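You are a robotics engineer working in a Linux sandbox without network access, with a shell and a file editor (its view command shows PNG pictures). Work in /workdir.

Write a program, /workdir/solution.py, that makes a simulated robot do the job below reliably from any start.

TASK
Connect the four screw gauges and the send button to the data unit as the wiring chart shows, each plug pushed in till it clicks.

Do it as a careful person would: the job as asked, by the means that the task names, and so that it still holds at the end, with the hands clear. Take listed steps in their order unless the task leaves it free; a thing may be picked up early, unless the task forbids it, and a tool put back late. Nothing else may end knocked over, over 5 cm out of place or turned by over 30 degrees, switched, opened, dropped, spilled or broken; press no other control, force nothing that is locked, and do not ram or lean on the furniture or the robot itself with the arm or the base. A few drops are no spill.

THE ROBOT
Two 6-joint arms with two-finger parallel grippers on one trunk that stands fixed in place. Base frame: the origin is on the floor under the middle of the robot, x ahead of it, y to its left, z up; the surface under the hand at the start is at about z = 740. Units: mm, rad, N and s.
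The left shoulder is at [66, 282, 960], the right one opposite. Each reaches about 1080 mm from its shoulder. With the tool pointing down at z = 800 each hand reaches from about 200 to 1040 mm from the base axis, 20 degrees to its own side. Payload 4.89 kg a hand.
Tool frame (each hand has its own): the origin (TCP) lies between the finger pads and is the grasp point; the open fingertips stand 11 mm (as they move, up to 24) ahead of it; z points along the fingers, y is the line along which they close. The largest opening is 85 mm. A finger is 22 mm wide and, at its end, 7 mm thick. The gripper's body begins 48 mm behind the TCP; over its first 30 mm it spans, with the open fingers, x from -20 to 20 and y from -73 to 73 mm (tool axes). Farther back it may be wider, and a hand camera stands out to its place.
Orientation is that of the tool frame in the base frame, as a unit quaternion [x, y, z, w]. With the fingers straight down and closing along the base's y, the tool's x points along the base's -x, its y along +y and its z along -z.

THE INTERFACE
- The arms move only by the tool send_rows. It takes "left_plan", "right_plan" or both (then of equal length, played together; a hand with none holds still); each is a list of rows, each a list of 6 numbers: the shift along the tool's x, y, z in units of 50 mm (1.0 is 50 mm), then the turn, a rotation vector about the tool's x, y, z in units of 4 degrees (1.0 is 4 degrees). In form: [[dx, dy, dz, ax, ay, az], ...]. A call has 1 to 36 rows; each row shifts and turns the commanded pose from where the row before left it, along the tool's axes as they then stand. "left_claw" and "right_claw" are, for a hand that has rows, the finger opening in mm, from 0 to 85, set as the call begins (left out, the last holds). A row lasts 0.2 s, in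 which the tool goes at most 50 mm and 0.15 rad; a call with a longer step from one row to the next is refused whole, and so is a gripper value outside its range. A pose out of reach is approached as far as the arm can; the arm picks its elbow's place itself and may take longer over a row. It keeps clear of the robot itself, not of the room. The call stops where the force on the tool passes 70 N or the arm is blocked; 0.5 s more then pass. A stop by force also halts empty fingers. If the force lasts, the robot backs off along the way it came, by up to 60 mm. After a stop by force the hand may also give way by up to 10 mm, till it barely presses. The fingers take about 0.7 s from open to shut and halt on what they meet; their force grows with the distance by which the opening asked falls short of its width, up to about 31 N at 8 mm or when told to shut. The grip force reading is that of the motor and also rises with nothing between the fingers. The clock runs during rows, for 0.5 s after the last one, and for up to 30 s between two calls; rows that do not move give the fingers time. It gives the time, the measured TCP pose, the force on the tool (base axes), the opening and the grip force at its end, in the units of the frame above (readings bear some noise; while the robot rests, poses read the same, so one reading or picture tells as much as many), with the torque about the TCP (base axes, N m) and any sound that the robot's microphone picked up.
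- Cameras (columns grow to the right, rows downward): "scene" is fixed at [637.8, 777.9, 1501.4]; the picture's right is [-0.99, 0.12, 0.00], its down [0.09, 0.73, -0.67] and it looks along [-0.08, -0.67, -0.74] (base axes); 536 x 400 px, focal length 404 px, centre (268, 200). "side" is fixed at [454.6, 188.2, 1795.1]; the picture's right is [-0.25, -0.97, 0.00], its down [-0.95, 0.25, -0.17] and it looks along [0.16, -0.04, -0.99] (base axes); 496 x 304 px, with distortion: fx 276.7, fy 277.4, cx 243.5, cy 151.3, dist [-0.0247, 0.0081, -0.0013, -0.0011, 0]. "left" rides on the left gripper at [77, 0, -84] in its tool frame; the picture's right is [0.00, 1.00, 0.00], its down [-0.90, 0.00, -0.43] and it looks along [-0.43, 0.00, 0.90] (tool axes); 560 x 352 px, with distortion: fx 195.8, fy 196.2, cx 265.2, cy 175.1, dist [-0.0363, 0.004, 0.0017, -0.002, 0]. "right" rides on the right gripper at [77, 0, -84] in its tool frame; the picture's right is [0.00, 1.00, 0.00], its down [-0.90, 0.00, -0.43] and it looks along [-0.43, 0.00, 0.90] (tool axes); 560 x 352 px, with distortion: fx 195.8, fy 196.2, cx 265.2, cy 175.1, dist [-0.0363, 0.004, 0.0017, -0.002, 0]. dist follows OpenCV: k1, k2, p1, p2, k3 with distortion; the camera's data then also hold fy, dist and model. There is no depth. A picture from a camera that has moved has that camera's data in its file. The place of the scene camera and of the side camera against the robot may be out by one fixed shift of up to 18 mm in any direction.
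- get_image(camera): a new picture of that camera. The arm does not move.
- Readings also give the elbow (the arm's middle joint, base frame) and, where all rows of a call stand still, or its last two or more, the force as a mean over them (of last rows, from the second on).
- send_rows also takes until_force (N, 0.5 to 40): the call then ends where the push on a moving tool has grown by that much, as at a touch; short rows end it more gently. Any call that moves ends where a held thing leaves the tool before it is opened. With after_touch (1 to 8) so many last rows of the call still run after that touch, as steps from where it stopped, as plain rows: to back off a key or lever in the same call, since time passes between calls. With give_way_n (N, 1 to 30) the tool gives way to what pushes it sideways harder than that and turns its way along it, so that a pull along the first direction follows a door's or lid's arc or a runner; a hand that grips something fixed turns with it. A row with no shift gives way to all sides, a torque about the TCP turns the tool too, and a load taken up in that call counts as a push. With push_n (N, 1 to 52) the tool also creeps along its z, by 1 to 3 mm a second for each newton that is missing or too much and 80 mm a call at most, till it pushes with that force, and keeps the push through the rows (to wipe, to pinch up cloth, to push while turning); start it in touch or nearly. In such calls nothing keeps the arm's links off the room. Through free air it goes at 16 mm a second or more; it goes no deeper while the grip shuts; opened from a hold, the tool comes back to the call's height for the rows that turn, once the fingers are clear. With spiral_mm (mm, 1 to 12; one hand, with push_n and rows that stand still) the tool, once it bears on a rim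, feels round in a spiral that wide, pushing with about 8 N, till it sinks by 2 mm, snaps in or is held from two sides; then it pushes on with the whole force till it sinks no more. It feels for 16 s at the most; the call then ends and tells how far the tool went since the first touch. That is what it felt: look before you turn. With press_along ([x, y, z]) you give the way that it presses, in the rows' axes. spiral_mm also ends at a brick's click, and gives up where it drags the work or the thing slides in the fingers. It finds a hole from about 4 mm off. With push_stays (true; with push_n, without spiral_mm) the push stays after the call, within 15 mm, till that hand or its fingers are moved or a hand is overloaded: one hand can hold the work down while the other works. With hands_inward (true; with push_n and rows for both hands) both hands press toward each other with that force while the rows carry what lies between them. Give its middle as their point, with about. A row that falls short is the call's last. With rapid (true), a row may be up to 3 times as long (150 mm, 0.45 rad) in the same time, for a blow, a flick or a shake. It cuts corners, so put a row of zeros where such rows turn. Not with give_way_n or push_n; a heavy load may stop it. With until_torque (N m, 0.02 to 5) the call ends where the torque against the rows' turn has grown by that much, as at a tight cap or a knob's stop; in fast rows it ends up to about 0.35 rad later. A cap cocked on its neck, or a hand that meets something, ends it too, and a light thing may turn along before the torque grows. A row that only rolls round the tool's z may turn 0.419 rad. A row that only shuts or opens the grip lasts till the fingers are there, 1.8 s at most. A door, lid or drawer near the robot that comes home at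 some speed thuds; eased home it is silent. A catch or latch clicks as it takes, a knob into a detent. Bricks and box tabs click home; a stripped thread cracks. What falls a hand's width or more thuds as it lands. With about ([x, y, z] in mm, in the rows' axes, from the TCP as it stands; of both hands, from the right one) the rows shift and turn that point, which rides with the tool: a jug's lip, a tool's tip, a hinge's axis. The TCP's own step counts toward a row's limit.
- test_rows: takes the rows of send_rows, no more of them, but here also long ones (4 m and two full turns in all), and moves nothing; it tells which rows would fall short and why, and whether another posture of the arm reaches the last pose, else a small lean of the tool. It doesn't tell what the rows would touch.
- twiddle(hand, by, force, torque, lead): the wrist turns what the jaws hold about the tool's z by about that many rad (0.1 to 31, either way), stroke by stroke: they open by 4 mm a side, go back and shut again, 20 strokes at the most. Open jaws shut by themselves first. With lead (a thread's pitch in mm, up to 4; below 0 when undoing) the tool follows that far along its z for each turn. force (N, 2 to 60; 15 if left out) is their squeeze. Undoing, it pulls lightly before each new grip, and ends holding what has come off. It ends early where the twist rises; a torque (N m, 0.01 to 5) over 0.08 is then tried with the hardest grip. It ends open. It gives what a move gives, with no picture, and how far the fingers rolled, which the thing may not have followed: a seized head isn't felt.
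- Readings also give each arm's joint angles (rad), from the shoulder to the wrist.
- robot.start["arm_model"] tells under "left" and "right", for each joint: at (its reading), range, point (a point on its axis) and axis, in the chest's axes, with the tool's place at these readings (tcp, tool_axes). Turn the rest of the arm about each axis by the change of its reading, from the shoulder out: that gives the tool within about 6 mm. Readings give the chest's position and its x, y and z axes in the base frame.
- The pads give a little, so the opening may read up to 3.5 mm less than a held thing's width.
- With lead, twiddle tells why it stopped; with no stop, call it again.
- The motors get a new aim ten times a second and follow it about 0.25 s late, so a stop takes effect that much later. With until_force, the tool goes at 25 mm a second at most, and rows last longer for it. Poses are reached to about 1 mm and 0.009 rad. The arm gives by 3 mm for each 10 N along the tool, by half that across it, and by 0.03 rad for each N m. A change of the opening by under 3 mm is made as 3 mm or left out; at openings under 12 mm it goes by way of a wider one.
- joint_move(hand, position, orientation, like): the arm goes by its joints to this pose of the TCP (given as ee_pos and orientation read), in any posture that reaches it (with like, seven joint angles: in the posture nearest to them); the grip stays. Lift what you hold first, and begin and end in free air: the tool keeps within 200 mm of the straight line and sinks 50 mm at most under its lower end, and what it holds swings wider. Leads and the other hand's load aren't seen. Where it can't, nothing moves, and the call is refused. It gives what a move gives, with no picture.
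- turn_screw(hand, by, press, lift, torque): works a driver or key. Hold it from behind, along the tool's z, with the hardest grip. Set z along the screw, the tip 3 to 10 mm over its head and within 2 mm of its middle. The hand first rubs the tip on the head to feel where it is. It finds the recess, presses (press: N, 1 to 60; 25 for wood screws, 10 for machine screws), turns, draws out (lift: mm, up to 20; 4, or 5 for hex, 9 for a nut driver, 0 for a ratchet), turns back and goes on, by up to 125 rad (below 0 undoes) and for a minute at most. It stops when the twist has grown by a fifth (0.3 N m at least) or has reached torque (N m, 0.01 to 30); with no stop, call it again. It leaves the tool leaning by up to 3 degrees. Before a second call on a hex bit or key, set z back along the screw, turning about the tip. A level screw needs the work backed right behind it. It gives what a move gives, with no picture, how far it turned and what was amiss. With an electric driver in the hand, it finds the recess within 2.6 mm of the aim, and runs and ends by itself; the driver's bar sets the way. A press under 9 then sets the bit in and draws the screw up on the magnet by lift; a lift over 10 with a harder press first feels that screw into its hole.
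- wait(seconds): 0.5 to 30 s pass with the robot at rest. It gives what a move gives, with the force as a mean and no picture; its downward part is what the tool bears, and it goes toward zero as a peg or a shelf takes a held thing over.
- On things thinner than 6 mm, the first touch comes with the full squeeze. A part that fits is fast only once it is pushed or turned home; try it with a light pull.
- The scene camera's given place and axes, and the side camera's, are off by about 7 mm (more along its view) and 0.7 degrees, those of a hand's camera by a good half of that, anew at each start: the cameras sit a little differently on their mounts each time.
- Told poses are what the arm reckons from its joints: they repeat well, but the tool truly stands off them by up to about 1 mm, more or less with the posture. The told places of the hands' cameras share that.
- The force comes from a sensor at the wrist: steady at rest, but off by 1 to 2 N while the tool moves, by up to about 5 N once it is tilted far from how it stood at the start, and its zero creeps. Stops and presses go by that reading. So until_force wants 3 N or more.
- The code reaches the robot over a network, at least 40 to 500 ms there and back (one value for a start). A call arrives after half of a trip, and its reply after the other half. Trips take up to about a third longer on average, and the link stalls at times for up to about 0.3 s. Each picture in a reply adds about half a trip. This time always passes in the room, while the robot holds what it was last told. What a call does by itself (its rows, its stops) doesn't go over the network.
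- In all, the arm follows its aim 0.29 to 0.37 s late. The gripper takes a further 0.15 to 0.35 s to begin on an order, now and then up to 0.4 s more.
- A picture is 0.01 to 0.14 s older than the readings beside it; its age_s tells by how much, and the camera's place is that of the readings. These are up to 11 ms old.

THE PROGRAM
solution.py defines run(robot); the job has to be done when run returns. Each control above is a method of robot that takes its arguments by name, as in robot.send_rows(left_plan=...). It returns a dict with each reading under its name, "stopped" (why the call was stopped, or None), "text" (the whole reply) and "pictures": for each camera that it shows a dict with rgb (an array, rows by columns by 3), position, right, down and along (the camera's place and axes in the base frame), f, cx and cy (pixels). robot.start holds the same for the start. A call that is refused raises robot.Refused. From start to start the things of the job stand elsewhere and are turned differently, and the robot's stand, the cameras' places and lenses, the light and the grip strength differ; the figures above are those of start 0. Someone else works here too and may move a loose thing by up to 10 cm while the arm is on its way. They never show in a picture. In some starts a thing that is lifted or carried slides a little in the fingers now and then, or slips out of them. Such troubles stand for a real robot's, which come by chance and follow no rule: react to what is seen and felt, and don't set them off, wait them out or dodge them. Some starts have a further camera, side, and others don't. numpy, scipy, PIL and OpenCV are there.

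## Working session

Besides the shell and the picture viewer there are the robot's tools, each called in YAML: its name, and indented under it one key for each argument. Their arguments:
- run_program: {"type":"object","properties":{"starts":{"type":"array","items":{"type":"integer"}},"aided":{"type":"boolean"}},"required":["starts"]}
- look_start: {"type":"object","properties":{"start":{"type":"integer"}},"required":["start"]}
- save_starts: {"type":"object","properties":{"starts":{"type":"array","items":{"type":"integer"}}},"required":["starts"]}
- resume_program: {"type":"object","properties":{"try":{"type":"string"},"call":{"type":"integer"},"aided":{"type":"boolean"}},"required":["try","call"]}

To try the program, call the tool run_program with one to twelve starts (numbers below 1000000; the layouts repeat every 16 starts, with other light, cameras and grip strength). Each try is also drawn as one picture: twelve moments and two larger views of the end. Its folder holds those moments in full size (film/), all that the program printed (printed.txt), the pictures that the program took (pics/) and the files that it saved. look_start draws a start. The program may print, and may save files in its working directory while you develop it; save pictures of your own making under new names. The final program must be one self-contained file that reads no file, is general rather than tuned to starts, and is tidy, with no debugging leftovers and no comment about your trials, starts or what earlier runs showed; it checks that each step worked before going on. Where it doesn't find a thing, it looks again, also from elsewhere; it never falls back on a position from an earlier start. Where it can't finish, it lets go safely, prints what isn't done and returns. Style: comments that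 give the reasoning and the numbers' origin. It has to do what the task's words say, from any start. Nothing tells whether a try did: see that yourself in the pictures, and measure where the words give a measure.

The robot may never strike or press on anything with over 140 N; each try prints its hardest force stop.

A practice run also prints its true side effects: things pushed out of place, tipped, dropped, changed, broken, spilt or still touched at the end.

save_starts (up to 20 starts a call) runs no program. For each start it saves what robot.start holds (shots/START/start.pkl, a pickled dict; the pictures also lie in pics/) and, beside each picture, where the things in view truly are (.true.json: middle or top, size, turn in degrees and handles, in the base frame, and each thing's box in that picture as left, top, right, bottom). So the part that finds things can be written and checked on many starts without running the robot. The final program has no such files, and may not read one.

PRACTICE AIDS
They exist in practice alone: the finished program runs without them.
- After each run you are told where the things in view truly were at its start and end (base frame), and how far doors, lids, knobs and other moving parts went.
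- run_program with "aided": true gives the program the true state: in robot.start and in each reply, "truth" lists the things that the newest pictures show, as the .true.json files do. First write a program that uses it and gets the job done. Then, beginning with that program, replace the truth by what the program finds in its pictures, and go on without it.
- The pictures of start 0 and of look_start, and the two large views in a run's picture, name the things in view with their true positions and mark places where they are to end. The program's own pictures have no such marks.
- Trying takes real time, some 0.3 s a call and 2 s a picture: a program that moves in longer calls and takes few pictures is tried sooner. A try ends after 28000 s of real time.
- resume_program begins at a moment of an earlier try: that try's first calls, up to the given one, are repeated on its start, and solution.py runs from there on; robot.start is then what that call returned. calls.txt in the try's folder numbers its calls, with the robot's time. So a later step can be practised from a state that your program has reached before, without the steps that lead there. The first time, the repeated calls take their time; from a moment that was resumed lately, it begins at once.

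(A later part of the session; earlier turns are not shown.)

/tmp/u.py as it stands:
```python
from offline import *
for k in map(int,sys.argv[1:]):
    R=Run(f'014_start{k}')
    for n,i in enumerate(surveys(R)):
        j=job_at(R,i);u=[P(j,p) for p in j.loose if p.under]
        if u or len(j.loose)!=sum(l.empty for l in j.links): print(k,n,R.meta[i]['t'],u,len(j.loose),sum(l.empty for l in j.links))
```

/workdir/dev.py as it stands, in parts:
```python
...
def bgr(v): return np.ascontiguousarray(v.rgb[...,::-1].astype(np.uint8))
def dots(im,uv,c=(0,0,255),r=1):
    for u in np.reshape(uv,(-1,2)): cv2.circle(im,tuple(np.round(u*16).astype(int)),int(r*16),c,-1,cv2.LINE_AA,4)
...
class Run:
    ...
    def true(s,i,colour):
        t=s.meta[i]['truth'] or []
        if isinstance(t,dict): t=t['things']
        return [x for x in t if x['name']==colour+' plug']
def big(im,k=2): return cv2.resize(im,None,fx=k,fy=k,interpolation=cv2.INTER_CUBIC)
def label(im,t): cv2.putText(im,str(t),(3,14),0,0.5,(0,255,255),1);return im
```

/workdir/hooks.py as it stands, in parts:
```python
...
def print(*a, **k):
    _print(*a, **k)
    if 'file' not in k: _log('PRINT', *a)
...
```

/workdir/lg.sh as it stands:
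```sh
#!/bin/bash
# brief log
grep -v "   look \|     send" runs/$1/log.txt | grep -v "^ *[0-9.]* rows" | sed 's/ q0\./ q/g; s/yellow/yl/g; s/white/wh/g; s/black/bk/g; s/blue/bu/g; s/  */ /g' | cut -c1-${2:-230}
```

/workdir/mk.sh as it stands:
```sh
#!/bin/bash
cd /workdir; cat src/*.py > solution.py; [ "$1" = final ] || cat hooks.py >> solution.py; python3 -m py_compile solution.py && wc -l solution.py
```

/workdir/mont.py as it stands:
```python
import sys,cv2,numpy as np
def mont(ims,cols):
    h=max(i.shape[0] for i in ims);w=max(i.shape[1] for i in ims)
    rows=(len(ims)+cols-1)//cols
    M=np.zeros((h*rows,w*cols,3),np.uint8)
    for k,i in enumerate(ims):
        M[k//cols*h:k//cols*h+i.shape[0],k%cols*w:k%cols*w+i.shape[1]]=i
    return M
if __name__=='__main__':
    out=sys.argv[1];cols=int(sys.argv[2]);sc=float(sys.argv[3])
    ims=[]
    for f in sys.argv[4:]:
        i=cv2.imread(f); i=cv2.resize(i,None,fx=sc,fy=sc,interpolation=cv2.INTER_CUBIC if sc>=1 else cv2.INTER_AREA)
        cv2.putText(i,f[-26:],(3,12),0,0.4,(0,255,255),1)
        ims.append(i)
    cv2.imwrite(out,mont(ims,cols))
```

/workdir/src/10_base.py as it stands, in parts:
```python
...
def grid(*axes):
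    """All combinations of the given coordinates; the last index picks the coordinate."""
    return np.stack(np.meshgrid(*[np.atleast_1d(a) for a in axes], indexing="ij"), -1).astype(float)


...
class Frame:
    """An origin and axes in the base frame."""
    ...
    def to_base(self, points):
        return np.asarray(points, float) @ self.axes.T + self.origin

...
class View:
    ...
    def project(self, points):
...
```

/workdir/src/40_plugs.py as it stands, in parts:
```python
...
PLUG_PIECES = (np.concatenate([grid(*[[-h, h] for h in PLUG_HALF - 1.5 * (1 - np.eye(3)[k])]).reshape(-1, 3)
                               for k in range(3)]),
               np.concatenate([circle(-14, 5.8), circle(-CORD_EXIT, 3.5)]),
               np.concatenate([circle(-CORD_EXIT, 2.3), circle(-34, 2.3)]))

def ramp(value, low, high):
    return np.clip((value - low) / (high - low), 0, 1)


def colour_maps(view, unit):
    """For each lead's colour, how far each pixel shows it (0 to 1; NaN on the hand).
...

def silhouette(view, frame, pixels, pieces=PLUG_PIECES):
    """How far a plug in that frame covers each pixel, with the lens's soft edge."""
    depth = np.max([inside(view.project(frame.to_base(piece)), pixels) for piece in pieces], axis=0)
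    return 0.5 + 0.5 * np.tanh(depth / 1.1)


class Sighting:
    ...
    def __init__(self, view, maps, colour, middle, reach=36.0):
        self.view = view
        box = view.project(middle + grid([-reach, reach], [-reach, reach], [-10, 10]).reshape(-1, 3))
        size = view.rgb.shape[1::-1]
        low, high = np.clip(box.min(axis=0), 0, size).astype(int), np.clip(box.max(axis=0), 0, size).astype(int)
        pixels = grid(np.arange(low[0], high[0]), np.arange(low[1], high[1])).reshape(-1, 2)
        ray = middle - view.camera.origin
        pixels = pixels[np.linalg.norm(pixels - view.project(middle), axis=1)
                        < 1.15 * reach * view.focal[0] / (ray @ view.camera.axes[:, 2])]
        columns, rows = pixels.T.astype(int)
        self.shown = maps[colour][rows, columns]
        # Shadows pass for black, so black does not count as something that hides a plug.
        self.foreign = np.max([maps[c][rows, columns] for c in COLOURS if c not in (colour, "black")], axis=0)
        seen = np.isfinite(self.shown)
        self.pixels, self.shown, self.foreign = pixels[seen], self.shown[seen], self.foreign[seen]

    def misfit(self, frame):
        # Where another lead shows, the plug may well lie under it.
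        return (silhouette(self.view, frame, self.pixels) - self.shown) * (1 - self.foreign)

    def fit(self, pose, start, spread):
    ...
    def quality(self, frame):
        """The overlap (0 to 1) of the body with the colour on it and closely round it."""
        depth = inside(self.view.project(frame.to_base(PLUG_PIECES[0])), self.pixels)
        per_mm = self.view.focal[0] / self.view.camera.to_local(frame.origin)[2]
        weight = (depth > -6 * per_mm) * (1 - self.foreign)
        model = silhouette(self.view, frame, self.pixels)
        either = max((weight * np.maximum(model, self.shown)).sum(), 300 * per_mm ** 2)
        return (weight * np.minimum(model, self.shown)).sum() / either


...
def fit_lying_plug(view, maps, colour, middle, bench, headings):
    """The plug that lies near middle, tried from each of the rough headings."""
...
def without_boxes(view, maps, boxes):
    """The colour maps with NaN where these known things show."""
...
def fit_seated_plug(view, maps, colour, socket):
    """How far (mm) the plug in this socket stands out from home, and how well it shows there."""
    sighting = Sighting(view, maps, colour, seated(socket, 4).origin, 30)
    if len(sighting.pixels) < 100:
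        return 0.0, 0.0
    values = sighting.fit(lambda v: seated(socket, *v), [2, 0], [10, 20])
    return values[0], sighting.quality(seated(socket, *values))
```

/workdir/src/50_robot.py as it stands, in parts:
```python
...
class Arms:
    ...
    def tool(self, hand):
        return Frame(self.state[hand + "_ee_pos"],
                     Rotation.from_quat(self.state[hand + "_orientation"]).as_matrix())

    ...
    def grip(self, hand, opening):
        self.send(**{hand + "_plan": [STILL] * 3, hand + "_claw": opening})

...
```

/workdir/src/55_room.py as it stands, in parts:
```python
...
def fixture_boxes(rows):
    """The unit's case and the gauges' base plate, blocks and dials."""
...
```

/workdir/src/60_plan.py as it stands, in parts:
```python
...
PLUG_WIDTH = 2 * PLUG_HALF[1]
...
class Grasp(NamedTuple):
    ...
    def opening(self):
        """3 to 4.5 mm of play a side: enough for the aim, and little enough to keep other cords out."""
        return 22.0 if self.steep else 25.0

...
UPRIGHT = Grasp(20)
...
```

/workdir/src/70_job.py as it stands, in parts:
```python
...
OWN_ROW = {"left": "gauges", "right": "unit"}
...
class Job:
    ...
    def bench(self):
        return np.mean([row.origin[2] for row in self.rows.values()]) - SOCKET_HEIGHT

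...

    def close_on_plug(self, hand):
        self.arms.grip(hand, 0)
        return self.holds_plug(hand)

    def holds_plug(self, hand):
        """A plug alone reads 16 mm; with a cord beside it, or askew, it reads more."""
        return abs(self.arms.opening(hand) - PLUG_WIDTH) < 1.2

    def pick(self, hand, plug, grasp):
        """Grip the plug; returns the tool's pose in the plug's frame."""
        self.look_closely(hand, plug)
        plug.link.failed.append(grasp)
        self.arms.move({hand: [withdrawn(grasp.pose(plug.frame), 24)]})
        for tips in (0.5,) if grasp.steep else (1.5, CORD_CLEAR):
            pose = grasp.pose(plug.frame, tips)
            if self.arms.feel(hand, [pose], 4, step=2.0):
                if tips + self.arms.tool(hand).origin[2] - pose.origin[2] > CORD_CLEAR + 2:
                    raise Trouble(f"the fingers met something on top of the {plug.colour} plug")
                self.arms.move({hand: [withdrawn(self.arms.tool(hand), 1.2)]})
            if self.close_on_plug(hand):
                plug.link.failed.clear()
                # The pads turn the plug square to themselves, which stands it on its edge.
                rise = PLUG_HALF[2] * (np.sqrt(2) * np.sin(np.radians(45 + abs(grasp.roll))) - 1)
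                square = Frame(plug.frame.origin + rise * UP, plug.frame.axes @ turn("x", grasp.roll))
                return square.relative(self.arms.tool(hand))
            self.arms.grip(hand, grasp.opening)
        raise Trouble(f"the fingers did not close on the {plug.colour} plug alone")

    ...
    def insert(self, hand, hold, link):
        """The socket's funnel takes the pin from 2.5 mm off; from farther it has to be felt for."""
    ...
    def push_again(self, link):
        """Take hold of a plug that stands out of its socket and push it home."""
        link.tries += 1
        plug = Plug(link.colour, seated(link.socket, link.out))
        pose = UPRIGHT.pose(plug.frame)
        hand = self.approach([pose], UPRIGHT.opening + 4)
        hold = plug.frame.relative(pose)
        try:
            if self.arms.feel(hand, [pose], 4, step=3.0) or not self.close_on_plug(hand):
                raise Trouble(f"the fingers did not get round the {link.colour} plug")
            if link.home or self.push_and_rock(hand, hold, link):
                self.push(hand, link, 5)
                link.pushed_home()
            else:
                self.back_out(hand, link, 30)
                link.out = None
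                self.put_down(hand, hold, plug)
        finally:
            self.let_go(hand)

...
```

run_program:
  starts: [16,21,23,25,28,31]
  aided: true

```text
start 16: the program ran to its end; ended at 462 s after 212 calls; force stops 0; side effects: none; picture: runs/015_start16/film.png
truly, at the start (base frame, mm): red lead middle [544.0, 222.0, 743.0]; red plug middle [550.0, 476.0, 748.0], turned -92.0 degrees; red plug middle [539.0, -31.0, 748.0], turned -81.0 degrees; blue lead middle [632.0, 216.0, 743.0]; blue plug middle [631.0, 480.0, 748.0], turned -71.0 degrees; blue plug middle [633.0, -48.0, 748.0], turned -81.0 degrees; yellow lead middle [484.0, 170.0, 743.0]; yellow plug middle [494.0, 364.0, 748.0], turned -111.0 degrees; yellow plug middle [474.0, -23.0, 748.0], turned -40.0 degrees; white lead middle [667.0, 130.0, 743.0]; white plug middle [649.0, 333.0, 748.0], turned -74.0 degrees; white plug middle [684.0, -73.0, 748.0], turned -78.0 degrees; black lead middle [611.0, -237.0, 743.0]; black plug middle [586.0, -147.0, 748.0], turned 62.0 degrees; wiring chart middle [940.0, -89.0, 908.0], turned -105.0 degrees
truly, at the end (base frame, mm): red lead middle [616.0, 233.0, 764.0]; red plug middle [694.0, 430.0, 785.0], turned 97.0 degrees; red plug middle [694.0, 39.0, 785.0], turned 32.0 degrees; blue lead middle [616.0, 155.0, 759.0]; blue plug middle [694.0, 360.0, 785.0], turned 170.0 degrees; blue plug middle [694.0, -49.0, 785.0], turned -31.0 degrees; yellow lead middle [604.0, 182.0, 766.0]; yellow plug middle [694.0, 290.0, 785.0], turned 102.0 degrees; yellow plug middle [694.0, 83.0, 785.0], turned 15.0 degrees; white lead middle [629.0, 86.0, 753.0]; white plug middle [694.0, 220.0, 785.0], turned 108.0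 degrees; white plug middle [696.0, -95.0, 748.0], turned -161.0 degrees; black lead middle [620.0, -155.0, 762.0]; black plug middle [696.0, -93.0, 785.0], turned 114.0 degrees; wiring chart middle [940.0, -89.0, 908.0], turned -105.0 degrees
Trying again, as the fingers did not close on the white plug alone.
Trying again, as the fingers did not close on the white plug alone.
Trying again, as the fingers did not close on the white plug alone.
Trying again, as the fingers did not close on the white plug alone.
Trying again, as no plug shows that can be taken.
Trying again, as no plug shows that can be taken.
Trying again, as no plug shows that can be taken.
Trying again, as no plug shows that can be taken.
Trying again, as no plug shows that can be taken.
Stopped: no plug shows that can be taken
Not done: white plug into socket 3 from the left of the unit
t 462.0 pics 72 pushes 16 shifts 4 tries [1, 1, 1, 1, 1, 1, 0, 1, 1] cpu 112

start 21: the program ran to its end; ended at 620 s after 248 calls; force stops 0; side effects: none; picture: runs/015_start21/film.png
truly, at the start (base frame, mm): red lead middle [806.0, 182.0, 743.0]; red plug middle [751.0, 429.0, 748.0], turned -77.0 degrees; red plug middle [860.0, -66.0, 748.0], turned -72.0 degrees; blue lead middle [862.0, 119.0, 743.0]; blue plug middle [879.0, 381.0, 748.0], turned -82.0 degrees; blue plug middle [843.0, -143.0, 748.0], turned -95.0 degrees; yellow lead middle [673.0, 29.0, 743.0]; yellow plug middle [657.0, 222.0, 748.0], turned -103.0 degrees; yellow plug middle [688.0, -164.0, 748.0], turned -32.0 degrees; white lead middle [867.0, 37.0, 744.0]; white plug middle [854.0, 241.0, 748.0], turned -80.0 degrees; white plug middle [883.0, -166.0, 748.0], turned -88.0 degrees; black lead middle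 [814.0, -342.0, 743.0]; black plug middle [786.0, -255.0, 748.0], turned 52.0 degrees
truly, at the end (base frame, mm): red lead middle [817.0, 133.0, 762.0]; red plug middle [894.0, 330.0, 785.0], turned -114.0 degrees; red plug middle [894.0, -61.0, 785.0], turned 93.0 degrees; blue lead middle [817.0, 55.0, 758.0]; blue plug middle [894.0, 260.0, 785.0], turned -98.0 degrees; blue plug middle [894.0, -149.0, 785.0], turned -141.0 degrees; yellow lead middle [803.0, 83.0, 766.0]; yellow plug middle [894.0, 190.0, 785.0], turned -150.0 degrees; yellow plug middle [894.0, -17.0, 785.0], turned 9.0 degrees; white lead middle [834.0, -15.0, 753.0]; white plug middle [894.0, 120.0, 785.0], turned 149.0 degrees; white plug middle [897.0, -199.0, 748.0], turned -164.0 degrees; black lead middle [820.0, -255.0, 761.0]; black plug middle [896.0, -193.0, 785.0], turned 0.0 degrees; wiring chart middle [1170.0, -96.0, 908.0], turned -107.0 degrees
Trying again, as the fingers did not close on the white plug alone.
Trying again, as the fingers did not close on the white plug alone.
Trying again, as the fingers did not close on the white plug alone.
Trying again, as the fingers did not close on the white plug alone.
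Trying again, as no plug shows that can be taken.
Trying again, as no plug shows that can be taken.
Trying again, as no plug shows that can be taken.
Trying again, as no plug shows that can be taken.
Trying again, as no plug shows that can be taken.
Stopped: no plug shows that can be taken
Not done: white plug into socket 3 from the left of the unit
t 619.7 pics 81 pushes 16 shifts 7 tries [1, 1, 1, 1, 1, 1, 0, 1, 1] cpu 191

start 23: the program ran to its end; ended at 743 s after 266 calls; force stops 0; side effects: none; picture: runs/015_start23/film.png
truly, at the start (base frame, mm): red lead middle [477.0, 191.0, 743.0]; red plug middle [466.0, 444.0, 748.0], turned -88.0 degrees; red plug middle [488.0, -63.0, 748.0], turned -78.0 degrees; blue lead middle [645.0, 297.0, 744.0]; blue plug middle [593.0, 551.0, 748.0], turned -130.0 degrees; blue plug middle [681.0, 40.0, 748.0], turned -10.0 degrees; yellow lead middle [516.0, 270.0, 743.0]; yellow plug middle [507.0, 463.0, 748.0], turned -106.0 degrees; yellow plug middle [524.0, 76.0, 748.0], turned -34.0 degrees; white lead middle [639.0, 157.0, 744.0]; white plug middle [610.0, 357.0, 748.0], turned 2.0 degrees; white plug middle [678.0, -41.0, 748.0], turned -153.0 degrees; black lead middle [601.0, -162.0, 743.0]; black plug middle [580.0, -57.0, 748.0], turned 92.0 degrees
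truly, at the end (base frame, mm): red lead middle [612.0, 280.0, 766.0]; red plug middle [694.0, 479.0, 785.0], turned -94.0 degrees; red plug middle [694.0, 89.0, 785.0], turned 102.0 degrees; blue lead middle [623.0, 212.0, 763.0]; blue plug middle [694.0, 410.0, 785.0], turned -148.0 degrees; blue plug middle [694.0, 1.0, 785.0], turned 92.0 degrees; yellow lead middle [608.0, 245.0, 762.0]; yellow plug middle [694.0, 340.0, 784.0], turned 9.0 degrees; yellow plug middle [694.0, 133.0, 785.0], turned 83.0 degrees; white lead middle [628.0, 121.0, 757.0]; white plug middle [694.0, 270.0, 785.0], turned -85.0 degrees; white plug middle [688.0, -59.0, 748.0], turned -136.0 degrees; black lead middle [621.0, -106.0, 758.0]; black plug middle [696.0, -43.0, 785.0], turned -85.0 degrees; wiring chart middle [987.0, 65.0, 908.0], turned -86.0 degrees
Trying again, as the fingers did not close on the blue plug alone.
Trying again, as the fingers did not close on the blue plug alone.
Trying again, as the fingers did not close on the blue plug alone.
Trying again, as the fingers did not close on the blue plug alone.
Trying again, as the fingers did not close on the white plug alone.
Trying again, as the fingers did not close on the white plug alone.
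Trying again, as the fingers did not close on the white plug alone.
Trying again, as the fingers did not close on the white plug alone.
Trying again, as no plug shows that can be taken.
Trying again, as no plug shows that can be taken.
Trying again, as no plug shows that can be taken.
Trying again, as no plug shows that can be taken.
Trying again, as no plug shows that can be taken.
Stopped: no plug shows that can be taken
Not done: white plug into socket 3 from the left of the unit
t 741.1 pics 86 pushes 17 shifts 8 tries [1, 1, 1, 2, 1, 1, 0, 1, 1] cpu 170

start 25: the program ran to its end; ended at 651 s after 251 calls; force stops 0; side effects: none; picture: runs/015_start25/film.png
truly, at the start (base frame, mm): red lead middle [662.0, 90.0, 743.0]; red plug middle [683.0, 337.0, 748.0], turned -95.0 degrees; red plug middle [639.0, -155.0, 748.0], turned -97.0 degrees; blue lead middle [655.0, 183.0, 744.0]; blue plug middle [639.0, 446.0, 748.0], turned -70.0 degrees; blue plug middle [669.0, -80.0, 748.0], turned -88.0 degrees; yellow lead middle [519.0, 250.0, 744.0]; yellow plug middle [508.0, 443.0, 748.0], turned -86.0 degrees; yellow plug middle [546.0, 60.0, 748.0], turned -75.0 degrees; white lead middle [511.0, 102.0, 744.0]; white plug middle [473.0, 296.0, 748.0], turned -89.0 degrees; white plug middle [513.0, -100.0, 748.0], turned -9.0 degrees; black lead middle [595.0, -226.0, 743.0]; black plug middle [552.0, -130.0, 748.0], turned 98.0 degrees
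truly, at the end (base frame, mm): red lead middle [654.0, 133.0, 754.0]; red plug middle [673.0, 344.0, 748.0], turned 18.0 degrees; red plug middle [694.0, 39.0, 785.0], turned 4.0 degrees; blue lead middle [615.0, 152.0, 760.0]; blue plug middle [694.0, 360.0, 785.0], turned -99.0 degrees; blue plug middle [694.0, -49.0, 785.0], turned 128.0 degrees; yellow lead middle [603.0, 182.0, 769.0]; yellow plug middle [694.0, 290.0, 785.0], turned 158.0 degrees; yellow plug middle [693.0, 83.0, 785.0], turned -9.0 degrees; white lead middle [599.0, 108.0, 768.0]; white plug middle [694.0, 220.0, 785.0], turned 126.0 degrees; white plug middle [694.0, -5.0, 785.0], turned 104.0 degrees; black lead middle [620.0, -156.0, 760.0]; black plug middle [696.0, -93.0, 785.0], turned 41.0 degrees; wiring chart middle [963.0, -60.0, 908.0], turned -94.0 degrees
Trying again, as the fingers did not close on the red plug alone.
Trying again, as the fingers did not close on the red plug alone.
Trying again, as the fingers did not close on the red plug alone.
Trying again, as the fingers did not close on the red plug alone.
Trying again, as no plug shows that can be taken.
Trying again, as no plug shows that can be taken.
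Trying again, as no plug shows that can be taken.
Trying again, as no plug shows that can be taken.
Trying again, as no plug shows that can be taken.
Stopped: no plug shows that can be taken
Not done: red plug into socket 1 from the left of the gauges
t 650.4 pics 81 pushes 16 shifts 7 tries [0, 1, 1, 1, 1, 1, 1, 1, 1] cpu 226

start 28: the program ran to its end; ended at 580 s after 216 calls; force stops 0; side effects: none; picture: runs/015_start28/film.png
truly, at the start (base frame, mm): red lead middle [572.0, 104.0, 743.0]; red plug middle [568.0, 358.0, 748.0], turned 93.0 degrees; red plug middle [544.0, -147.0, 748.0], turned 65.0 degrees; blue lead middle [628.0, -7.0, 743.0]; blue plug middle [689.0, 250.0, 748.0], turned -89.0 degrees; blue plug middle [565.0, -263.0, 748.0], turned -97.0 degrees; yellow lead middle [607.0, 184.0, 743.0]; yellow plug middle [650.0, 373.0, 748.0], turned 80.0 degrees; yellow plug middle [560.0, -5.0, 748.0], turned 85.0 degrees; white lead middle [717.0, 53.0, 743.0]; white plug middle [733.0, 256.0, 748.0], turned -83.0 degrees; white plug middle [701.0, -150.0, 748.0], turned -87.0 degrees; black lead middle [648.0, -307.0, 743.0]; black plug middle [625.0, -200.0, 748.0], turned 95.0 degrees
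truly, at the end (base frame, mm): red lead middle [664.0, 133.0, 763.0]; red plug middle [744.0, 329.0, 785.0], turned -47.0 degrees; red plug middle [744.0, -61.0, 785.0], turned 52.0 degrees; blue lead middle [662.0, 54.0, 764.0]; blue plug middle [744.0, 260.0, 785.0], turned 38.0 degrees; blue plug middle [744.0, -149.0, 785.0], turned 55.0 degrees; yellow lead middle [664.0, 97.0, 766.0]; yellow plug middle [744.0, 190.0, 785.0], turned 154.0 degrees; yellow plug middle [744.0, -17.0, 785.0], turned 41.0 degrees; white lead middle [653.0, 3.0, 759.0]; white plug middle [744.0, 120.0, 785.0], turned 176.0 degrees; white plug middle [744.0, -105.0, 785.0], turned 92.0 degrees; black lead middle [671.0, -257.0, 758.0]; black plug middle [746.0, -193.0, 785.0], turned -102.0 degrees; wiring chart middle [998.0, -314.0, 908.0], turned -89.0 degrees
Trying again, as the fingers did not close on the white plug alone.
Trying again, as the fingers did not close on the white plug alone.
Trying again, as the fingers did not close on the white plug alone.
Trying again, as the fingers did not close on the white plug alone.
t 578.9 pics 68 pushes 18 shifts 4 tries [1, 1, 1, 1, 1, 1, 1, 1, 1] cpu 142

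start 31: the program ran to its end; ended at 566 s after 252 calls; force stops 0; side effects: none; picture: runs/015_start31/film.png
truly, at the start (base frame, mm): red lead middle [703.0, 395.0, 743.0]; red plug middle [700.0, 649.0, 748.0], turned -90.0 degrees; red plug middle [706.0, 142.0, 748.0], turned -80.0 degrees; blue lead middle [725.0, 282.0, 743.0]; blue plug middle [735.0, 545.0, 748.0], turned -74.0 degrees; blue plug middle [714.0, 18.0, 748.0], turned -84.0 degrees; yellow lead middle [597.0, 369.0, 743.0]; yellow plug middle [584.0, 562.0, 748.0], turned -104.0 degrees; yellow plug middle [609.0, 176.0, 748.0], turned -33.0 degrees; white lead middle [596.0, 191.0, 743.0]; white plug middle [627.0, 393.0, 748.0], turned -88.0 degrees; white plug middle [565.0, -10.0, 748.0], turned -91.0 degrees; black lead middle [649.0, -126.0, 743.0]; black plug middle [606.0, -30.0, 748.0], turned 100.0 degrees
truly, at the end (base frame, mm): red lead middle [669.0, 335.0, 759.0]; red plug middle [744.0, 530.0, 785.0], turned 139.0 degrees; red plug middle [744.0, 139.0, 785.0], turned 91.0 degrees; blue lead middle [666.0, 256.0, 757.0]; blue plug middle [744.0, 460.0, 785.0], turned 90.0 degrees; blue plug middle [744.0, 51.0, 785.0], turned -94.0 degrees; yellow lead middle [654.0, 283.0, 765.0]; yellow plug middle [744.0, 390.0, 785.0], turned 145.0 degrees; yellow plug middle [744.0, 183.0, 785.0], turned -172.0 degrees; white lead middle [651.0, 205.0, 762.0]; white plug middle [744.0, 320.0, 785.0], turned -64.0 degrees; white plug middle [744.0, 95.0, 785.0], turned 62.0 degrees; black lead middle [670.0, -56.0, 760.0]; black plug middle [746.0, 7.0, 785.0], turned -116.0 degrees; wiring chart middle [993.0, -82.0, 908.0], turned -106.0 degrees
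Trying again, as the fingers did not close on the blue plug alone.
Trying again, as the fingers did not close on the blue plug alone.
Trying again, as the fingers did not close on the blue plug alone.
Trying again, as the fingers did not close on the blue plug alone.
t 565.2 pics 76 pushes 19 shifts 6 tries [1, 1, 1, 2, 1, 1, 1, 1, 1] cpu 133
```

```bash
cd /workdir && for r in 16 23 25 31; do echo == $r; grep -A8 "SHIFT" runs/015_start$r/log.txt | grep -v "look\|PRINT\|SURVEY\|order\|^--" | sed 's/  */ /g; s/send [a-z]* //; s/{.*claw.: \([0-9.]*\)}/claw \1/' | cut -c1-130 | grep -v " {} " | head -22; done
```

```text
== 16
 34.5 SHIFT white(-23,-71,-79 q0.69) (0, 27, 0) to [ -68.2 -120.5]
 48.4 close white(-24,-70,-81 q0.72) err [ 2.7 -1. 0.4] tilt 90
 53.2 13 {'until_force': 4} [676.1 -78.1 770.6] F [-0.3 0.8 -0.2] w 22.4 g 0.2 
 55.0 3 claw 0 [676. -77.9 771.8] F [-1.4 0.7 2.7] w 18.0 g 43.4 
 56.7 3 claw 22.0 [675.9 -77.9 770.7] F [-0.6 0.8 0. ] w 22.4 g 0.0 
 58.5 3 claw 28.4 [676. -77.7 769.9] F [-0.3 0.9 0. ] w 28.4 g 0.0 
 63.2 SHIFT white(-22,-70,-77 q0.69) (0, 27, 8) to [ -67.1 -119.7]
 76.8 close white(-22,-70,-78 q0.73) err [ 2.7 -0.4 0.4] tilt 90
 81.6 13 {'until_force': 4} [678.5 -85.1 770.7] F [-0.4 0.3 0.7] w 21.6 g 0.0 
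 83.4 3 claw 0 [678.2 -85.1 772.2] F [-0.9 0.4 2.7] w 17.6 g 44.5 
 84.9 3 claw 22.0 [678. -85. 771.] F [-0.5 0.2 0.5] w 22.4 g 0.1 
 86.7 3 claw 28.4 [678.1 -84.8 770.1] F [-1. 0.3 0. ] w 28.4 g 0.1 
 91.4 SHIFT white(-21,-70,-76 q0.69) (0, 27, -8) to [ -65.6 -120.1]
 103.8 close white(-21,-70,-78 q0.74) err [ 3.2 -0.6 0.4] tilt 90
 108.6 13 {'until_force': 4} [677.3 -69.9 770.3] F [-0.1 0.4 0.6] w 22.4 g 0.0 
 110.5 3 claw 0 [677.2 -70.2 771.8] F [-0.3 -0.3 2.7] w 17.6 g 43.8 
 112.5 3 claw 22.0 [677.2 -70. 770.9] F [0.3 0.7 0.2] w 22.4 g 0.1 
 114.2 3 claw 28.4 [677.2 -70. 770.9] F [0.3 0.5 0. ] w 28.4 g 0.1 
 118.9 SHIFT white(-19,-69,-73 q0.71) (0, 27, -8) to [ -64.1 -118.5]
 131.2 close white(-17,-70,-71 q0.79) err [ 4.5 -1.7 0.4] tilt 90
 136.1 13 {'until_force': 4} [680.1 -71.7 770.6] F [0.1 0.4 0. ] w 21.6 g 0.1 
 137.9 3 claw 0 [679.8 -71.6 772.1] F [-0.5 0.2 2.1] w 17.6 g 43.9 
== 23
 49.2 SHIFT blue(-28,-7,-79 q0.86) (0, 24, 0) to [-103.4 -32. ]
 72.2 close blue(-29,-7,-81 q0.93) err [0.7 1. 0.3] tilt 90
 78.3 13 {'until_force': 4} [672.4 37.3 769.2] F [0.5 0.1 1.5] w 22.0 g 0.0 
 80.5 3 claw 0 [672.8 38. 771. ] F [-0.8 -0.1 4.2] w 18.0 g 34.9 
 82.5 3 claw 22.0 [672.9 37.9 769.1] F [0. 0. 1.3] w 22.4 g 0.2 
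 84.7 3 claw 28.4 [672.9 38. 769.5] F [0.5 0.3 2.7] w 28.4 g 0.0 
 90.3 SHIFT blue(-28,-6,-79 q0.86) (0, 27, 0) to [-72.8 43.5]
 112.8 close blue(-28,-7,-80 q0.92) err [1.3 1.1 0.3] tilt 90
 119.0 13 {'until_force': 4} [671. 37. 771.3] F [0. 0.2 1.2] w 22.0 g 0.1 
 121.1 3 claw 0 [671.3 36.9 772. ] F [ 0.5 -0.2 3.3] w 17.6 g 35.0 
 123.5 3 claw 22.0 [671. 36.8 770.8] F [0.6 0.1 0.8] w 22.4 g 0.0 
 126.1 3 claw 28.4 [671. 36.8 770.8] F [0.4 0.2 0.6] w 28.4 g 0.0 
 131.7 SHIFT blue(-28,-6,-78 q0.85) (0, 24, 8) to [-73.2 43.6]
 152.8 close blue(-28,-7,-80 q0.93) err [0.8 1.2 0.3] tilt 90
 159.1 13 {'until_force': 4} [673.4 30.9 770.5] F [-0.2 -0.3 1.7] w 22.0 g 0.1 
 161.2 3 claw 0 [673.5 30.8 771.4] F [-0.2 -0.3 4.4] w 18.0 g 34.9 
 163.4 3 claw 22.0 [673.4 30.7 770.4] F [ 0.1 -0.1 1.2] w 22.4 g 0.0 
 165.6 3 claw 28.4 [673.4 30.7 770.5] F [0.2 0.1 1.2] w 28.4 g 0.0 
 171.3 SHIFT blue(-28,-6,-77 q0.84) (0, 27, 8) to [-73.4 43.7]
 190.7 close blue(-28,-7,-79 q0.91) err [0.8 1.2 0.3] tilt 90
 197.0 13 {'until_force': 4} [672.7 29.1 770.2] F [0.3 0.4 0.9] w 22.0 g 0.0 
 199.4 3 claw 0 [672.3 28.9 771.4] F [0.1 0.4 3.3] w 18.0 g 34.6 
== 25
 33.6 SHIFT blue(-40,-76,-87 q0.84) (0, 17, 0) to [-114.6 -151.5]
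 51.0 close blue(-40,-76,-89 q0.91) err [ 0.9 -0.2 -0.1] tilt 90
 55.7 13 {'until_force': 4} [663.3 -82.6 768.6] F [-1. 1. 0.9] w 22.4 g 0.0 
 57.8 3 claw 0 [663.4 -82.3 770.3] F [-2.1 0.4 3.9] w 17.2 g 30.0 
 63.7 26 {'until_force': 6.0} [ 588.2 -157.2 788.3] F [-0.4 1.2 0.3] w 16.5 g 30.1 
 65.9 6 {'until_force': 4} [ 588.6 -157.2 771.7] F [-0.7 0.8 1.1] w 16.5 g 29.9 stopped in row 6 (right hand): the force on the to
 67.7 3 claw 25.0 [ 588.6 -157.1 771.7] F [-0.8 0.9 0.6] w 25.3 g 0.0 
 72.5 SHIFT red(-27,343,92 q0.87) (0, -21, 0) to [-71.7 292.7]
 94.1 close red(-27,343,93 q0.93) err [ 0.6 -1.5 -0.1] tilt 90
 98.8 13 {'until_force': 4} [676. 337. 769.6] F [ 0.2 -0.9 0.1] w 22.4 g 0.0 
 100.5 3 claw 0 [675.7 336.9 771. ] F [-0.3 -1.5 2.8] w 17.6 g 29.3 
 102.2 3 claw 22.0 [675.9 336.8 769.8] F [ 0.6 -1. 0.8] w 22.4 g 0.1 
 104.0 3 claw 28.4 [675.5 336.8 769.8] F [-1.4 -0.5 -0.3] w 27.9 g 0.2 
 109.0 SHIFT red(-26,343,92 q0.88) (0, -24, 0) to [-116.1 393.4]
 130.0 close red(-26,344,93 q0.93) err [ 1.3 -1.3 -0.1] tilt 90
 134.7 13 {'until_force': 4} [674.9 337.9 769.7] F [ 0.6 -0.4 0.2] w 22.0 g 0.1 
 136.5 3 claw 0 [674.7 337.8 771.2] F [-1. 0. 3.1] w 18.0 g 30.1 
 138.4 3 claw 22.0 [674.6 337.9 769.3] F [ 0.6 -0.1 0.3] w 21.6 g 0.1 
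 140.1 3 claw 27.6 [674.8 337.9 769.6] F [ 0.3 -0.3 0.3] w 27.5 g 0.1 
 145.0 SHIFT red(-26,344,93 q0.88) (0, -27, 0) to [-115.7 393.6]
 164.9 close red(-26,344,93 q0.93) err [ 0.6 -1. -0.1] tilt 90
 169.6 13 {'until_force': 4} [673.5 336.6 770.3] F [ 0.3 -0.3 -0.2] w 22.4 g 0.2 
== 31
 33.5 SHIFT blue(-44,-79,-90 q0.85) (0, 13, 0) to [-74.3 -79.1]
 53.7 close blue(-45,-78,-92 q0.92) err [0.7 1.7 0.4] tilt 90
 58.2 12 {'until_force': 4} [709.5 16.8 769. ] F [-0.3 0.1 1. ] w 24.8 g 0.1 
 60.1 3 claw 0 [709.5 16.9 770.4] F [-1.1 -0.3 3.8] w 16.9 g 41.5 
 62.9 10 {'until_force': 6.0} [680.4 16.2 789.1] F [ 0.5 -0.1 0.1] w 16.6 g 41.9 
 65.0 7 {'until_force': 4} [680.6 16.3 771.2] F [ 0. -0.2 1.3] w 16.6 g 41.2 
 66.5 3 claw 25.0 [680.6 16.3 771.2] F [-0.1 -0.1 1. ] w 25.2 g 0.0 
 71.5 SHIFT yellow(-150,80,-86 q0.93) (20, 0.0, -2.0) to [-210.2 80.2]
 96.5 close yellow(-151,80,-86 q0.94) err [0.6 1.8 0.4] tilt 90
 101.5 13 {'until_force': 4} [609.1 186. 769.7] F [-1.1 0.3 2. ] w 25.6 g 0.2 stopped in row 13 (right hand): the force on the too
 104.5 3 claw 0 [608.9 186.1 770.8] F [-0.9 0.1 0.7] w 15.8 g 42.1 
 108.4 16 {'until_force': 6.0} [549. 186.5 791.2] F [-0.8 0. 0. ] w 15.8 g 41.7 
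 110.5 7 {'until_force': 4} [549. 186.6 771.3] F [-1.4 0. 1.3] w 15.8 g 42.0 
 116.8 SHIFT blue(-25,445,84 q0.89) (0, -27, 0) to [-69.8 394.6]
 135.0 close blue(-26,444,86 q0.93) err [ 0.5 -0.2 0.4] tilt 90
 139.8 13 {'until_force': 4} [725.4 540.6 770.7] F [ 0. -0.1 1.1] w 21.6 g 0.1 
 141.5 3 claw 0 [725.4 540.9 771.6] F [-0.3 0.1 3.2] w 18.0 g 41.9 
 143.0 3 claw 22.0 [725.2 540.8 770.5] F [0. 0.4 1.5] w 21.6 g 0.1 
 144.5 3 claw 27.6 [725.2 540.9 770.5] F [0.1 0.3 1.5] w 27.7 g 0.0 
 149.3 SHIFT blue(-25,444,84 q0.87) (0, -27, 8) to [-69.9 394.2]
 169.0 close blue(-26,444,86 q0.93) err [ 0.3 -0.2 0.4] tilt 90
 173.8 13 {'until_force': 4} [725.3 548.7 770.7] F [-0.1 0.1 1.3] w 22.3 g 0.0 
```

```bash
cd /workdir && cat > crop.py <<'E'
from dev import *
def crop(R,i,colour,k=5,half=45):
    v=R[i];T=R.true(i,colour);t=min(T,key=lambda t:np.linalg.norm(t['centre']-v.tool.origin));c=np.array(t['centre'])
    maps=without_boxes(v,colour_maps(v,R.U),fixture_boxes(R.rows))
    p=fit_lying_plug(v,maps,colour,c,R.bench,range(0,360,20))
    u=np.round(v.project(c)).astype(int);x0,y0=max(u[0]-half,0),max(u[1]-half,0)
    ims=[big(bgr(v)[y0:y0+2*half,x0:x0+2*half],k),big(cv2.cvtColor((np.nan_to_num(maps[colour],nan=0.3)[y0:y0+2*half,x0:x0+2*half]*255).astype(np.uint8),8),k)]
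    tf=Frame(c+p.frame.axes[:,0]*(0 if colour=='black' else 2),p.frame.axes)
    for im in ims:
        for f,col in ((p.frame,(255,0,255)),(tf,(0,255,0))):
            dots(im,(v.project(f.to_base(grid([-14,14],[-8,8],[-8,8]).reshape(-1,3)))-[x0,y0]+0.5)*k,col,1.5)
    return [label(ims[0],f'{i} {p.frame.origin-tf.origin}'),ims[1]]
if __name__=='__main__':
    ims=[]
    for a in sys.argv[2:]:
        r,i=a.split(':');ims+=crop(Run(r),int(i),sys.argv[1],3)
    cv2.imwrite('v/a.png',mont(ims,6))
E
for r in 16 21 23 28; do grep -B1 "close white" runs/015_start$r/log.txt | grep -v "^--" | paste - - | sed 's/  */ /g' | cut -c1-120 | awk 'NR==1||NR>=5'; done
```

```text
 48.4 look 20 right hover	 48.4 close white(-24,-70,-81 q0.72) err [ 2.7 -1. 0.4] tilt 90
 226.0 look 36 left hover	 226.0 close white(-60,342,95 q0.82) err [1.5 1.6 0.4] tilt 90
 56.8 look 20 right hover	 56.8 close white(-25,-63,-83 q0.78) err [ 2.5 -0.4 0.7] tilt 90
 378.8 look 45 left hover	 378.8 close white(-80,347,101 q0.83) err [0.9 1.7 0.7] tilt 90
 230.1 look 32 right hover	 230.1 close white(-30,-88,-66 q0.75) err [2.7 0.9 0.3] tilt 90
 372.8 look 44 left hover	 372.8 close white(-101,315,100 q0.84) err [-0.5 1.9 0.3] tilt 90
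 64.5 look 20 left hover	 64.5 close white(-26,363,84 q0.83) err [0.1 0.7 0.6] tilt 90
 287.8 look 36 right hover	 287.8 close white(-58,-47,-92 q0.79) err [1.5 0.4 0.6] tilt 90
 322.3 look 40 left hover	 322.3 close white(-49,326,65 q0.86) err [-0.8 0.9 0.6] tilt 90
```

```bash
cd /workdir && python3 crop.py white 015_start16:20 015_start21:20 015_start23:32 015_start16:36 015_start28:20 015_start28:36
```

```text
(no output)
```

View /workdir/v/a.png

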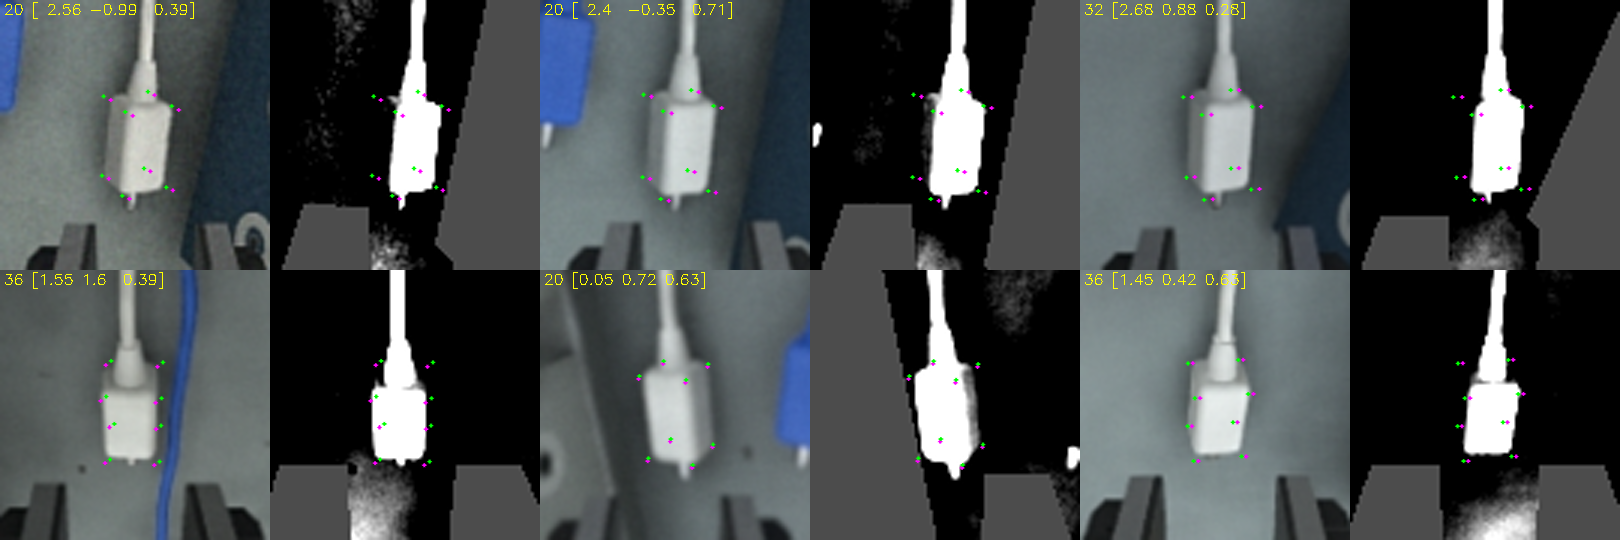

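```bash
cd /workdir && python3 - <<'E'
p='src/40_plugs.py';s=open(p).read()
s=s.replace('''def ramp(''','''PLUG_BACK = (PLUG_PIECES[0][PLUG_PIECES[0][:, 2] > 0],)


def ramp(''',1).replace('''2.3)]))


PLUG_BACK''','''2.3)]))
PLUG_BACK''')
s=s.replace("        self.view = view\n        box =","        self.view, self.colour = view, colour\n        box =")
s=s.replace('''    def misfit(self, frame):
        # Where another lead shows, the plug may well lie under it.
        return (silhouette(self.view, frame, self.pixels) - self.shown) * (1 - self.foreign)
''','''    def expected(self, frame):
        """How far each pixel should show the colour. A white plug's sides may be as grey as the bench."""
        whole = silhouette(self.view, frame, self.pixels, PLUG_PIECES)
        if self.colour != "white":
            return whole
        return np.clip(self.shown, silhouette(self.view, frame, self.pixels, PLUG_BACK + PLUG_PIECES[1:]), whole)

    def misfit(self, frame):
        # Where another lead shows, the plug may well lie under it.
        return (self.expected(frame) - self.shown) * (1 - self.foreign)
''')
s=s.replace("model = silhouette(self.view, frame, self.pixels)\n","model = self.expected(frame)\n").replace("pixels, pieces=PLUG_PIECES):","pixels, pieces):")
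open(p,'w').write(s)
E
cat > /tmp/w.py <<'E'
import sys;sys.path.insert(0,'/workdir')
from dev import *
for r in sys.argv[1:]:
    R=Run(r);out=[]
    for i,m in enumerate(R.meta):
        if m['tag']!='hover': continue
        v=R[i];aim=v.tool.to_base([0,0,75]);T=[t for t in R.true(i,'white') if np.linalg.norm(t['centre']-aim)<35 and t['centre'][2]<760]
        if not T: continue
        c=np.array(T[0]['centre']);maps=without_boxes(v,colour_maps(v,R.U),fixture_boxes(R.rows))
        p=fit_lying_plug(v,maps,'white',c+[2,1,0],R.bench,range(0,360,20));out.append('%s q%.2f'%(np.round((p.frame.to_base([-2,0,0])-c)[:2],1),p.quality))
    print(r,*out)
    i=[k for k,m in enumerate(R.meta) if m['tag']=='survey'][-2:]
    print('   seated',[np.round(fit_seated_plug(R[k],colour_maps(R[k],R.U),'white',l.socket),2) for l in R.links if l.colour=='white' for k in i if OWN_ROW[R.meta[k]['hand']]==l.row])
E
python3 /tmp/w.py 015_start{16,21,23,25,28,31} & python3 /tmp/w.py 014_start{1,2,3,4}; wait
```

```text
014_start1 [-1.6  0.8] q0.90 [-0.4  0.2] q0.89 [-1.4 -0. ] q0.91 [-0.3  2.1] q0.86
   seated [array([0.47, 0.87]), array([0.46, 0.86])]
014_start2 [ 1.3 -1.3] q0.88 [ 0.8 -0.5] q0.88 [1.5 0.2] q0.90 [ 0.6 -1.5] q0.87
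   seated [array([-0.43,  0.87]), array([0.39, 0.86])]
014_start3 [ 0.6 -0.2] q0.89 [ 0.6 -0.5] q0.90
   seated [array([1.06, 0.9 ]), array([1.12, 0.88])]
014_start4 [1.1 0.1] q0.87 [ 1.7 -0.3] q0.88 [1.1 0.4] q0.81 [0.4 0.4] q0.88
   seated [array([1.95, 0.87]), array([0.98, 0.84])]
015_start16 [ 0.8 -0.8] q0.88 [ 0.8 -0.4] q0.89 [ 1.3 -0.3] q0.89 [ 0.7 -0.5] q0.90 [1.5 0.9] q0.88
   seated [array([0.44, 0.89]), array([-2.41,  0.09])]
015_start21 [ 1.  -0.1] q0.91 [ 0.6 -0. ] q0.91 [ 0.6 -0. ] q0.91 [0.8 0.1] q0.91 [1. 1.] q0.88
   seated [array([-0.41,  0.89]), array([0.56, 0.01])]
015_start23 [0.7 1.1] q0.89 [1.1 0.7] q0.88 [0.7 1.5] q0.88 [0.2 1.5] q0.88 [-0.4  1.2] q0.89
   seated [array([2.59, 0.9 ]), array([0.13, 0.01])]
015_start25 [ 0.6 -0.8] q0.86 [ 0.9 -0.2] q0.89
   seated [array([0.55, 0.87]), array([-0.65,  0.87])]
015_start28 [-0.9  0.5] q0.91 [-0.8  0.8] q0.91 [-0.6  0.5] q0.91 [-1.3 -0.1] q0.91 [0.8 1.5] q0.89 [-1.   0.4] q0.91
   seated [array([0.38, 0.9 ]), array([0.11, 0.88])]
015_start31 [0.8 0.5] q0.90 [-0.3 -0.4] q0.85
   seated [array([0.23, 0.87]), array([0.15, 0.85])]
```

```bash
cd /workdir && ./lg.sh 015_start31 210 | grep -v "close\|held\|order" | sed 's/SURVEY.*||/S/' | tail -32; sed -i 's/^from offline/import sys;sys.path.insert(0,"\/workdir")\nfrom offline/' /tmp/u.py;  python3 /tmp/u.py 0 1 2 & python3 /tmp/u.py 3 4 5; wait
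```

```text
 33.5 SHIFT bu(-44,-79,-90 q85) (0, 13, 0) to [-74.3 -79.1]
 71.5 S 
 71.5 SHIFT yl(-150,80,-86 q93) (20, 0.0, -2.0) to [-210.2 80.2]
 116.8 S 
 116.8 SHIFT bu(-25,445,84 q89) (0, -27, 0) to [-69.8 394.6]
 149.3 S 
 149.3 SHIFT bu(-25,444,84 q87) (0, -27, 8) to [-69.9 394.2]
 183.7 S 
 183.7 SHIFT bu(-26,444,85 q87) (0, -24, -8) to [-71.1 393.5]
 217.0 S 
 217.0 SHIFT bu(-27,444,85 q86) (0, -24, 0) to [-87. 444.3]
 253.6 S 
 253.6 CONNECT wh(-194,-109,-98 q84) unit 2 (20, 0.0, -2.0)
 290.0 S whiu:-0.6/83
 290.0 CONNECT wh(-131,315,79 q79) gauges 3 (20, 0.0, -2.0)
 322.1 S whig:1.1/75 whiu:0.0/82
 322.1 CONNECT bu(-74,-82,-104 q85) unit 3 (20, 5, -2.0)
 353.5 S whig:0.8/76 whiu:-0.1/83 bluu:-0.1/85
 353.5 CONNECT bk(-154,-126,96 q83) unit 4 (20, 0.0, -2.0)
 386.6 S whig:0.8/76 whiu:-0.4/83 bluu:-0.0/84 blau:-2.1/65
 386.6 CONNECT red(-54,45,-85 q90) unit 1 (20, 10, -2.0)
 416.2 S whig:0.8/76 redu:0.5/89 whiu:-0.0/84 bluu:-0.0/86 blau:-2.7/66
 416.2 CONNECT bu(-35,400,63 q86) gauges 1 (20, -10, -2.0)
 449.6 S blug:-0.5/85 whig:0.9/78 redu:0.5/89 whiu:-0.3/82 bluu:-0.1/84 blau:-3.7/66
 449.6 CONNECT red(-63,488,82 q88) gauges 0 (20, 0.0, -2.0)
 479.7 S redg:-0.7/88 blug:-0.3/83 whig:0.7/72 redu:0.5/89 whiu:0.0/82 bluu:0.3/84 blau:-2.8/66
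 479.7 CONNECT yl(-210,80,-86 q93) unit 0 (20, 0.0, -2.0)
 514.2 S redg:-1.0/89 blug:-0.5/83 whig:1.5/74 yelu:-1.1/91 redu:0.1/87 whiu:-0.5/84 bluu:-0.5/84 blau:-2.7/66
 514.2 PUSH AGAIN wh plug into socket 4 from the left of the gauges 1.549617443392578
 532.0 S redg:-0.8/89 blug:-0.6/86 whig:0.2/75 yelu:-0.6/92 redu:0.1/88 whiu:-0.2/82 bluu:-0.0/86 blau:-3.1/66
 532.0 CONNECT yl(-184,389,95 q89) gauges 2 (20, 0.0, -2.0)
 565.2 S redg:-0.2/89 blug:-0.2/85 yelg:0.5/87 whig:0.1/72 yelu:-0.8/89 redu:0.3/88 whiu:-0.2/83 bluu:0.0/83 blau:-2.6/65
4 3 107.6 ['whi(-104,0,-90 under blue)'] 8 8
4 4 122.4 ['whi(-104,2,-88 under blue)'] 8 8
4 5 141.3 ['whi(-105,20,-89 under blue)'] 8 8
0 2 73.9 ['blu(-76,-45,-86 under white)'] 9 9
0 3 91.4 ['blu(-76,-44,-87 under white)'] 9 9
0 4 108.3 ['blu(-81,-30,-101 under white)'] 9 9
```

```bash
cd /workdir && python3 - <<'E'
p='src/70_job.py';s=open(p).read()
s=s.replace('''    def close_on_plug(self, hand):
        self.arms.grip(hand, 0)
        return self.holds_plug(hand)

    def holds_plug(self, hand):
        """A plug alone reads 16 mm; with a cord beside it, or askew, it reads more."""
        return abs(self.arms.opening(hand) - PLUG_WIDTH) < 1.2
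''','''    def holds_plug(self, hand):
        """A plug reads 16 mm, or up to 19 mm if held by its edges; with a cord beside it, over 20 mm."""
        return 14.8 < self.arms.opening(hand) < 19.3

    def close_on_plug(self, hand, grasp):
        """Shut the fingers; True if they hold the plug alone, and as square as that grasp can."""
        self.arms.grip(hand, 0)
        return self.holds_plug(hand) and self.arms.opening(hand) < 17.2 + abs(grasp.roll) / 10
''')
s=s.replace("if self.close_on_plug(hand):","if self.close_on_plug(hand, grasp):").replace("not self.close_on_plug(hand):","not self.close_on_plug(hand, UPRIGHT):")
open(p,'w').write(s)
E
./mk.sh
```

```text
1455 solution.py
```

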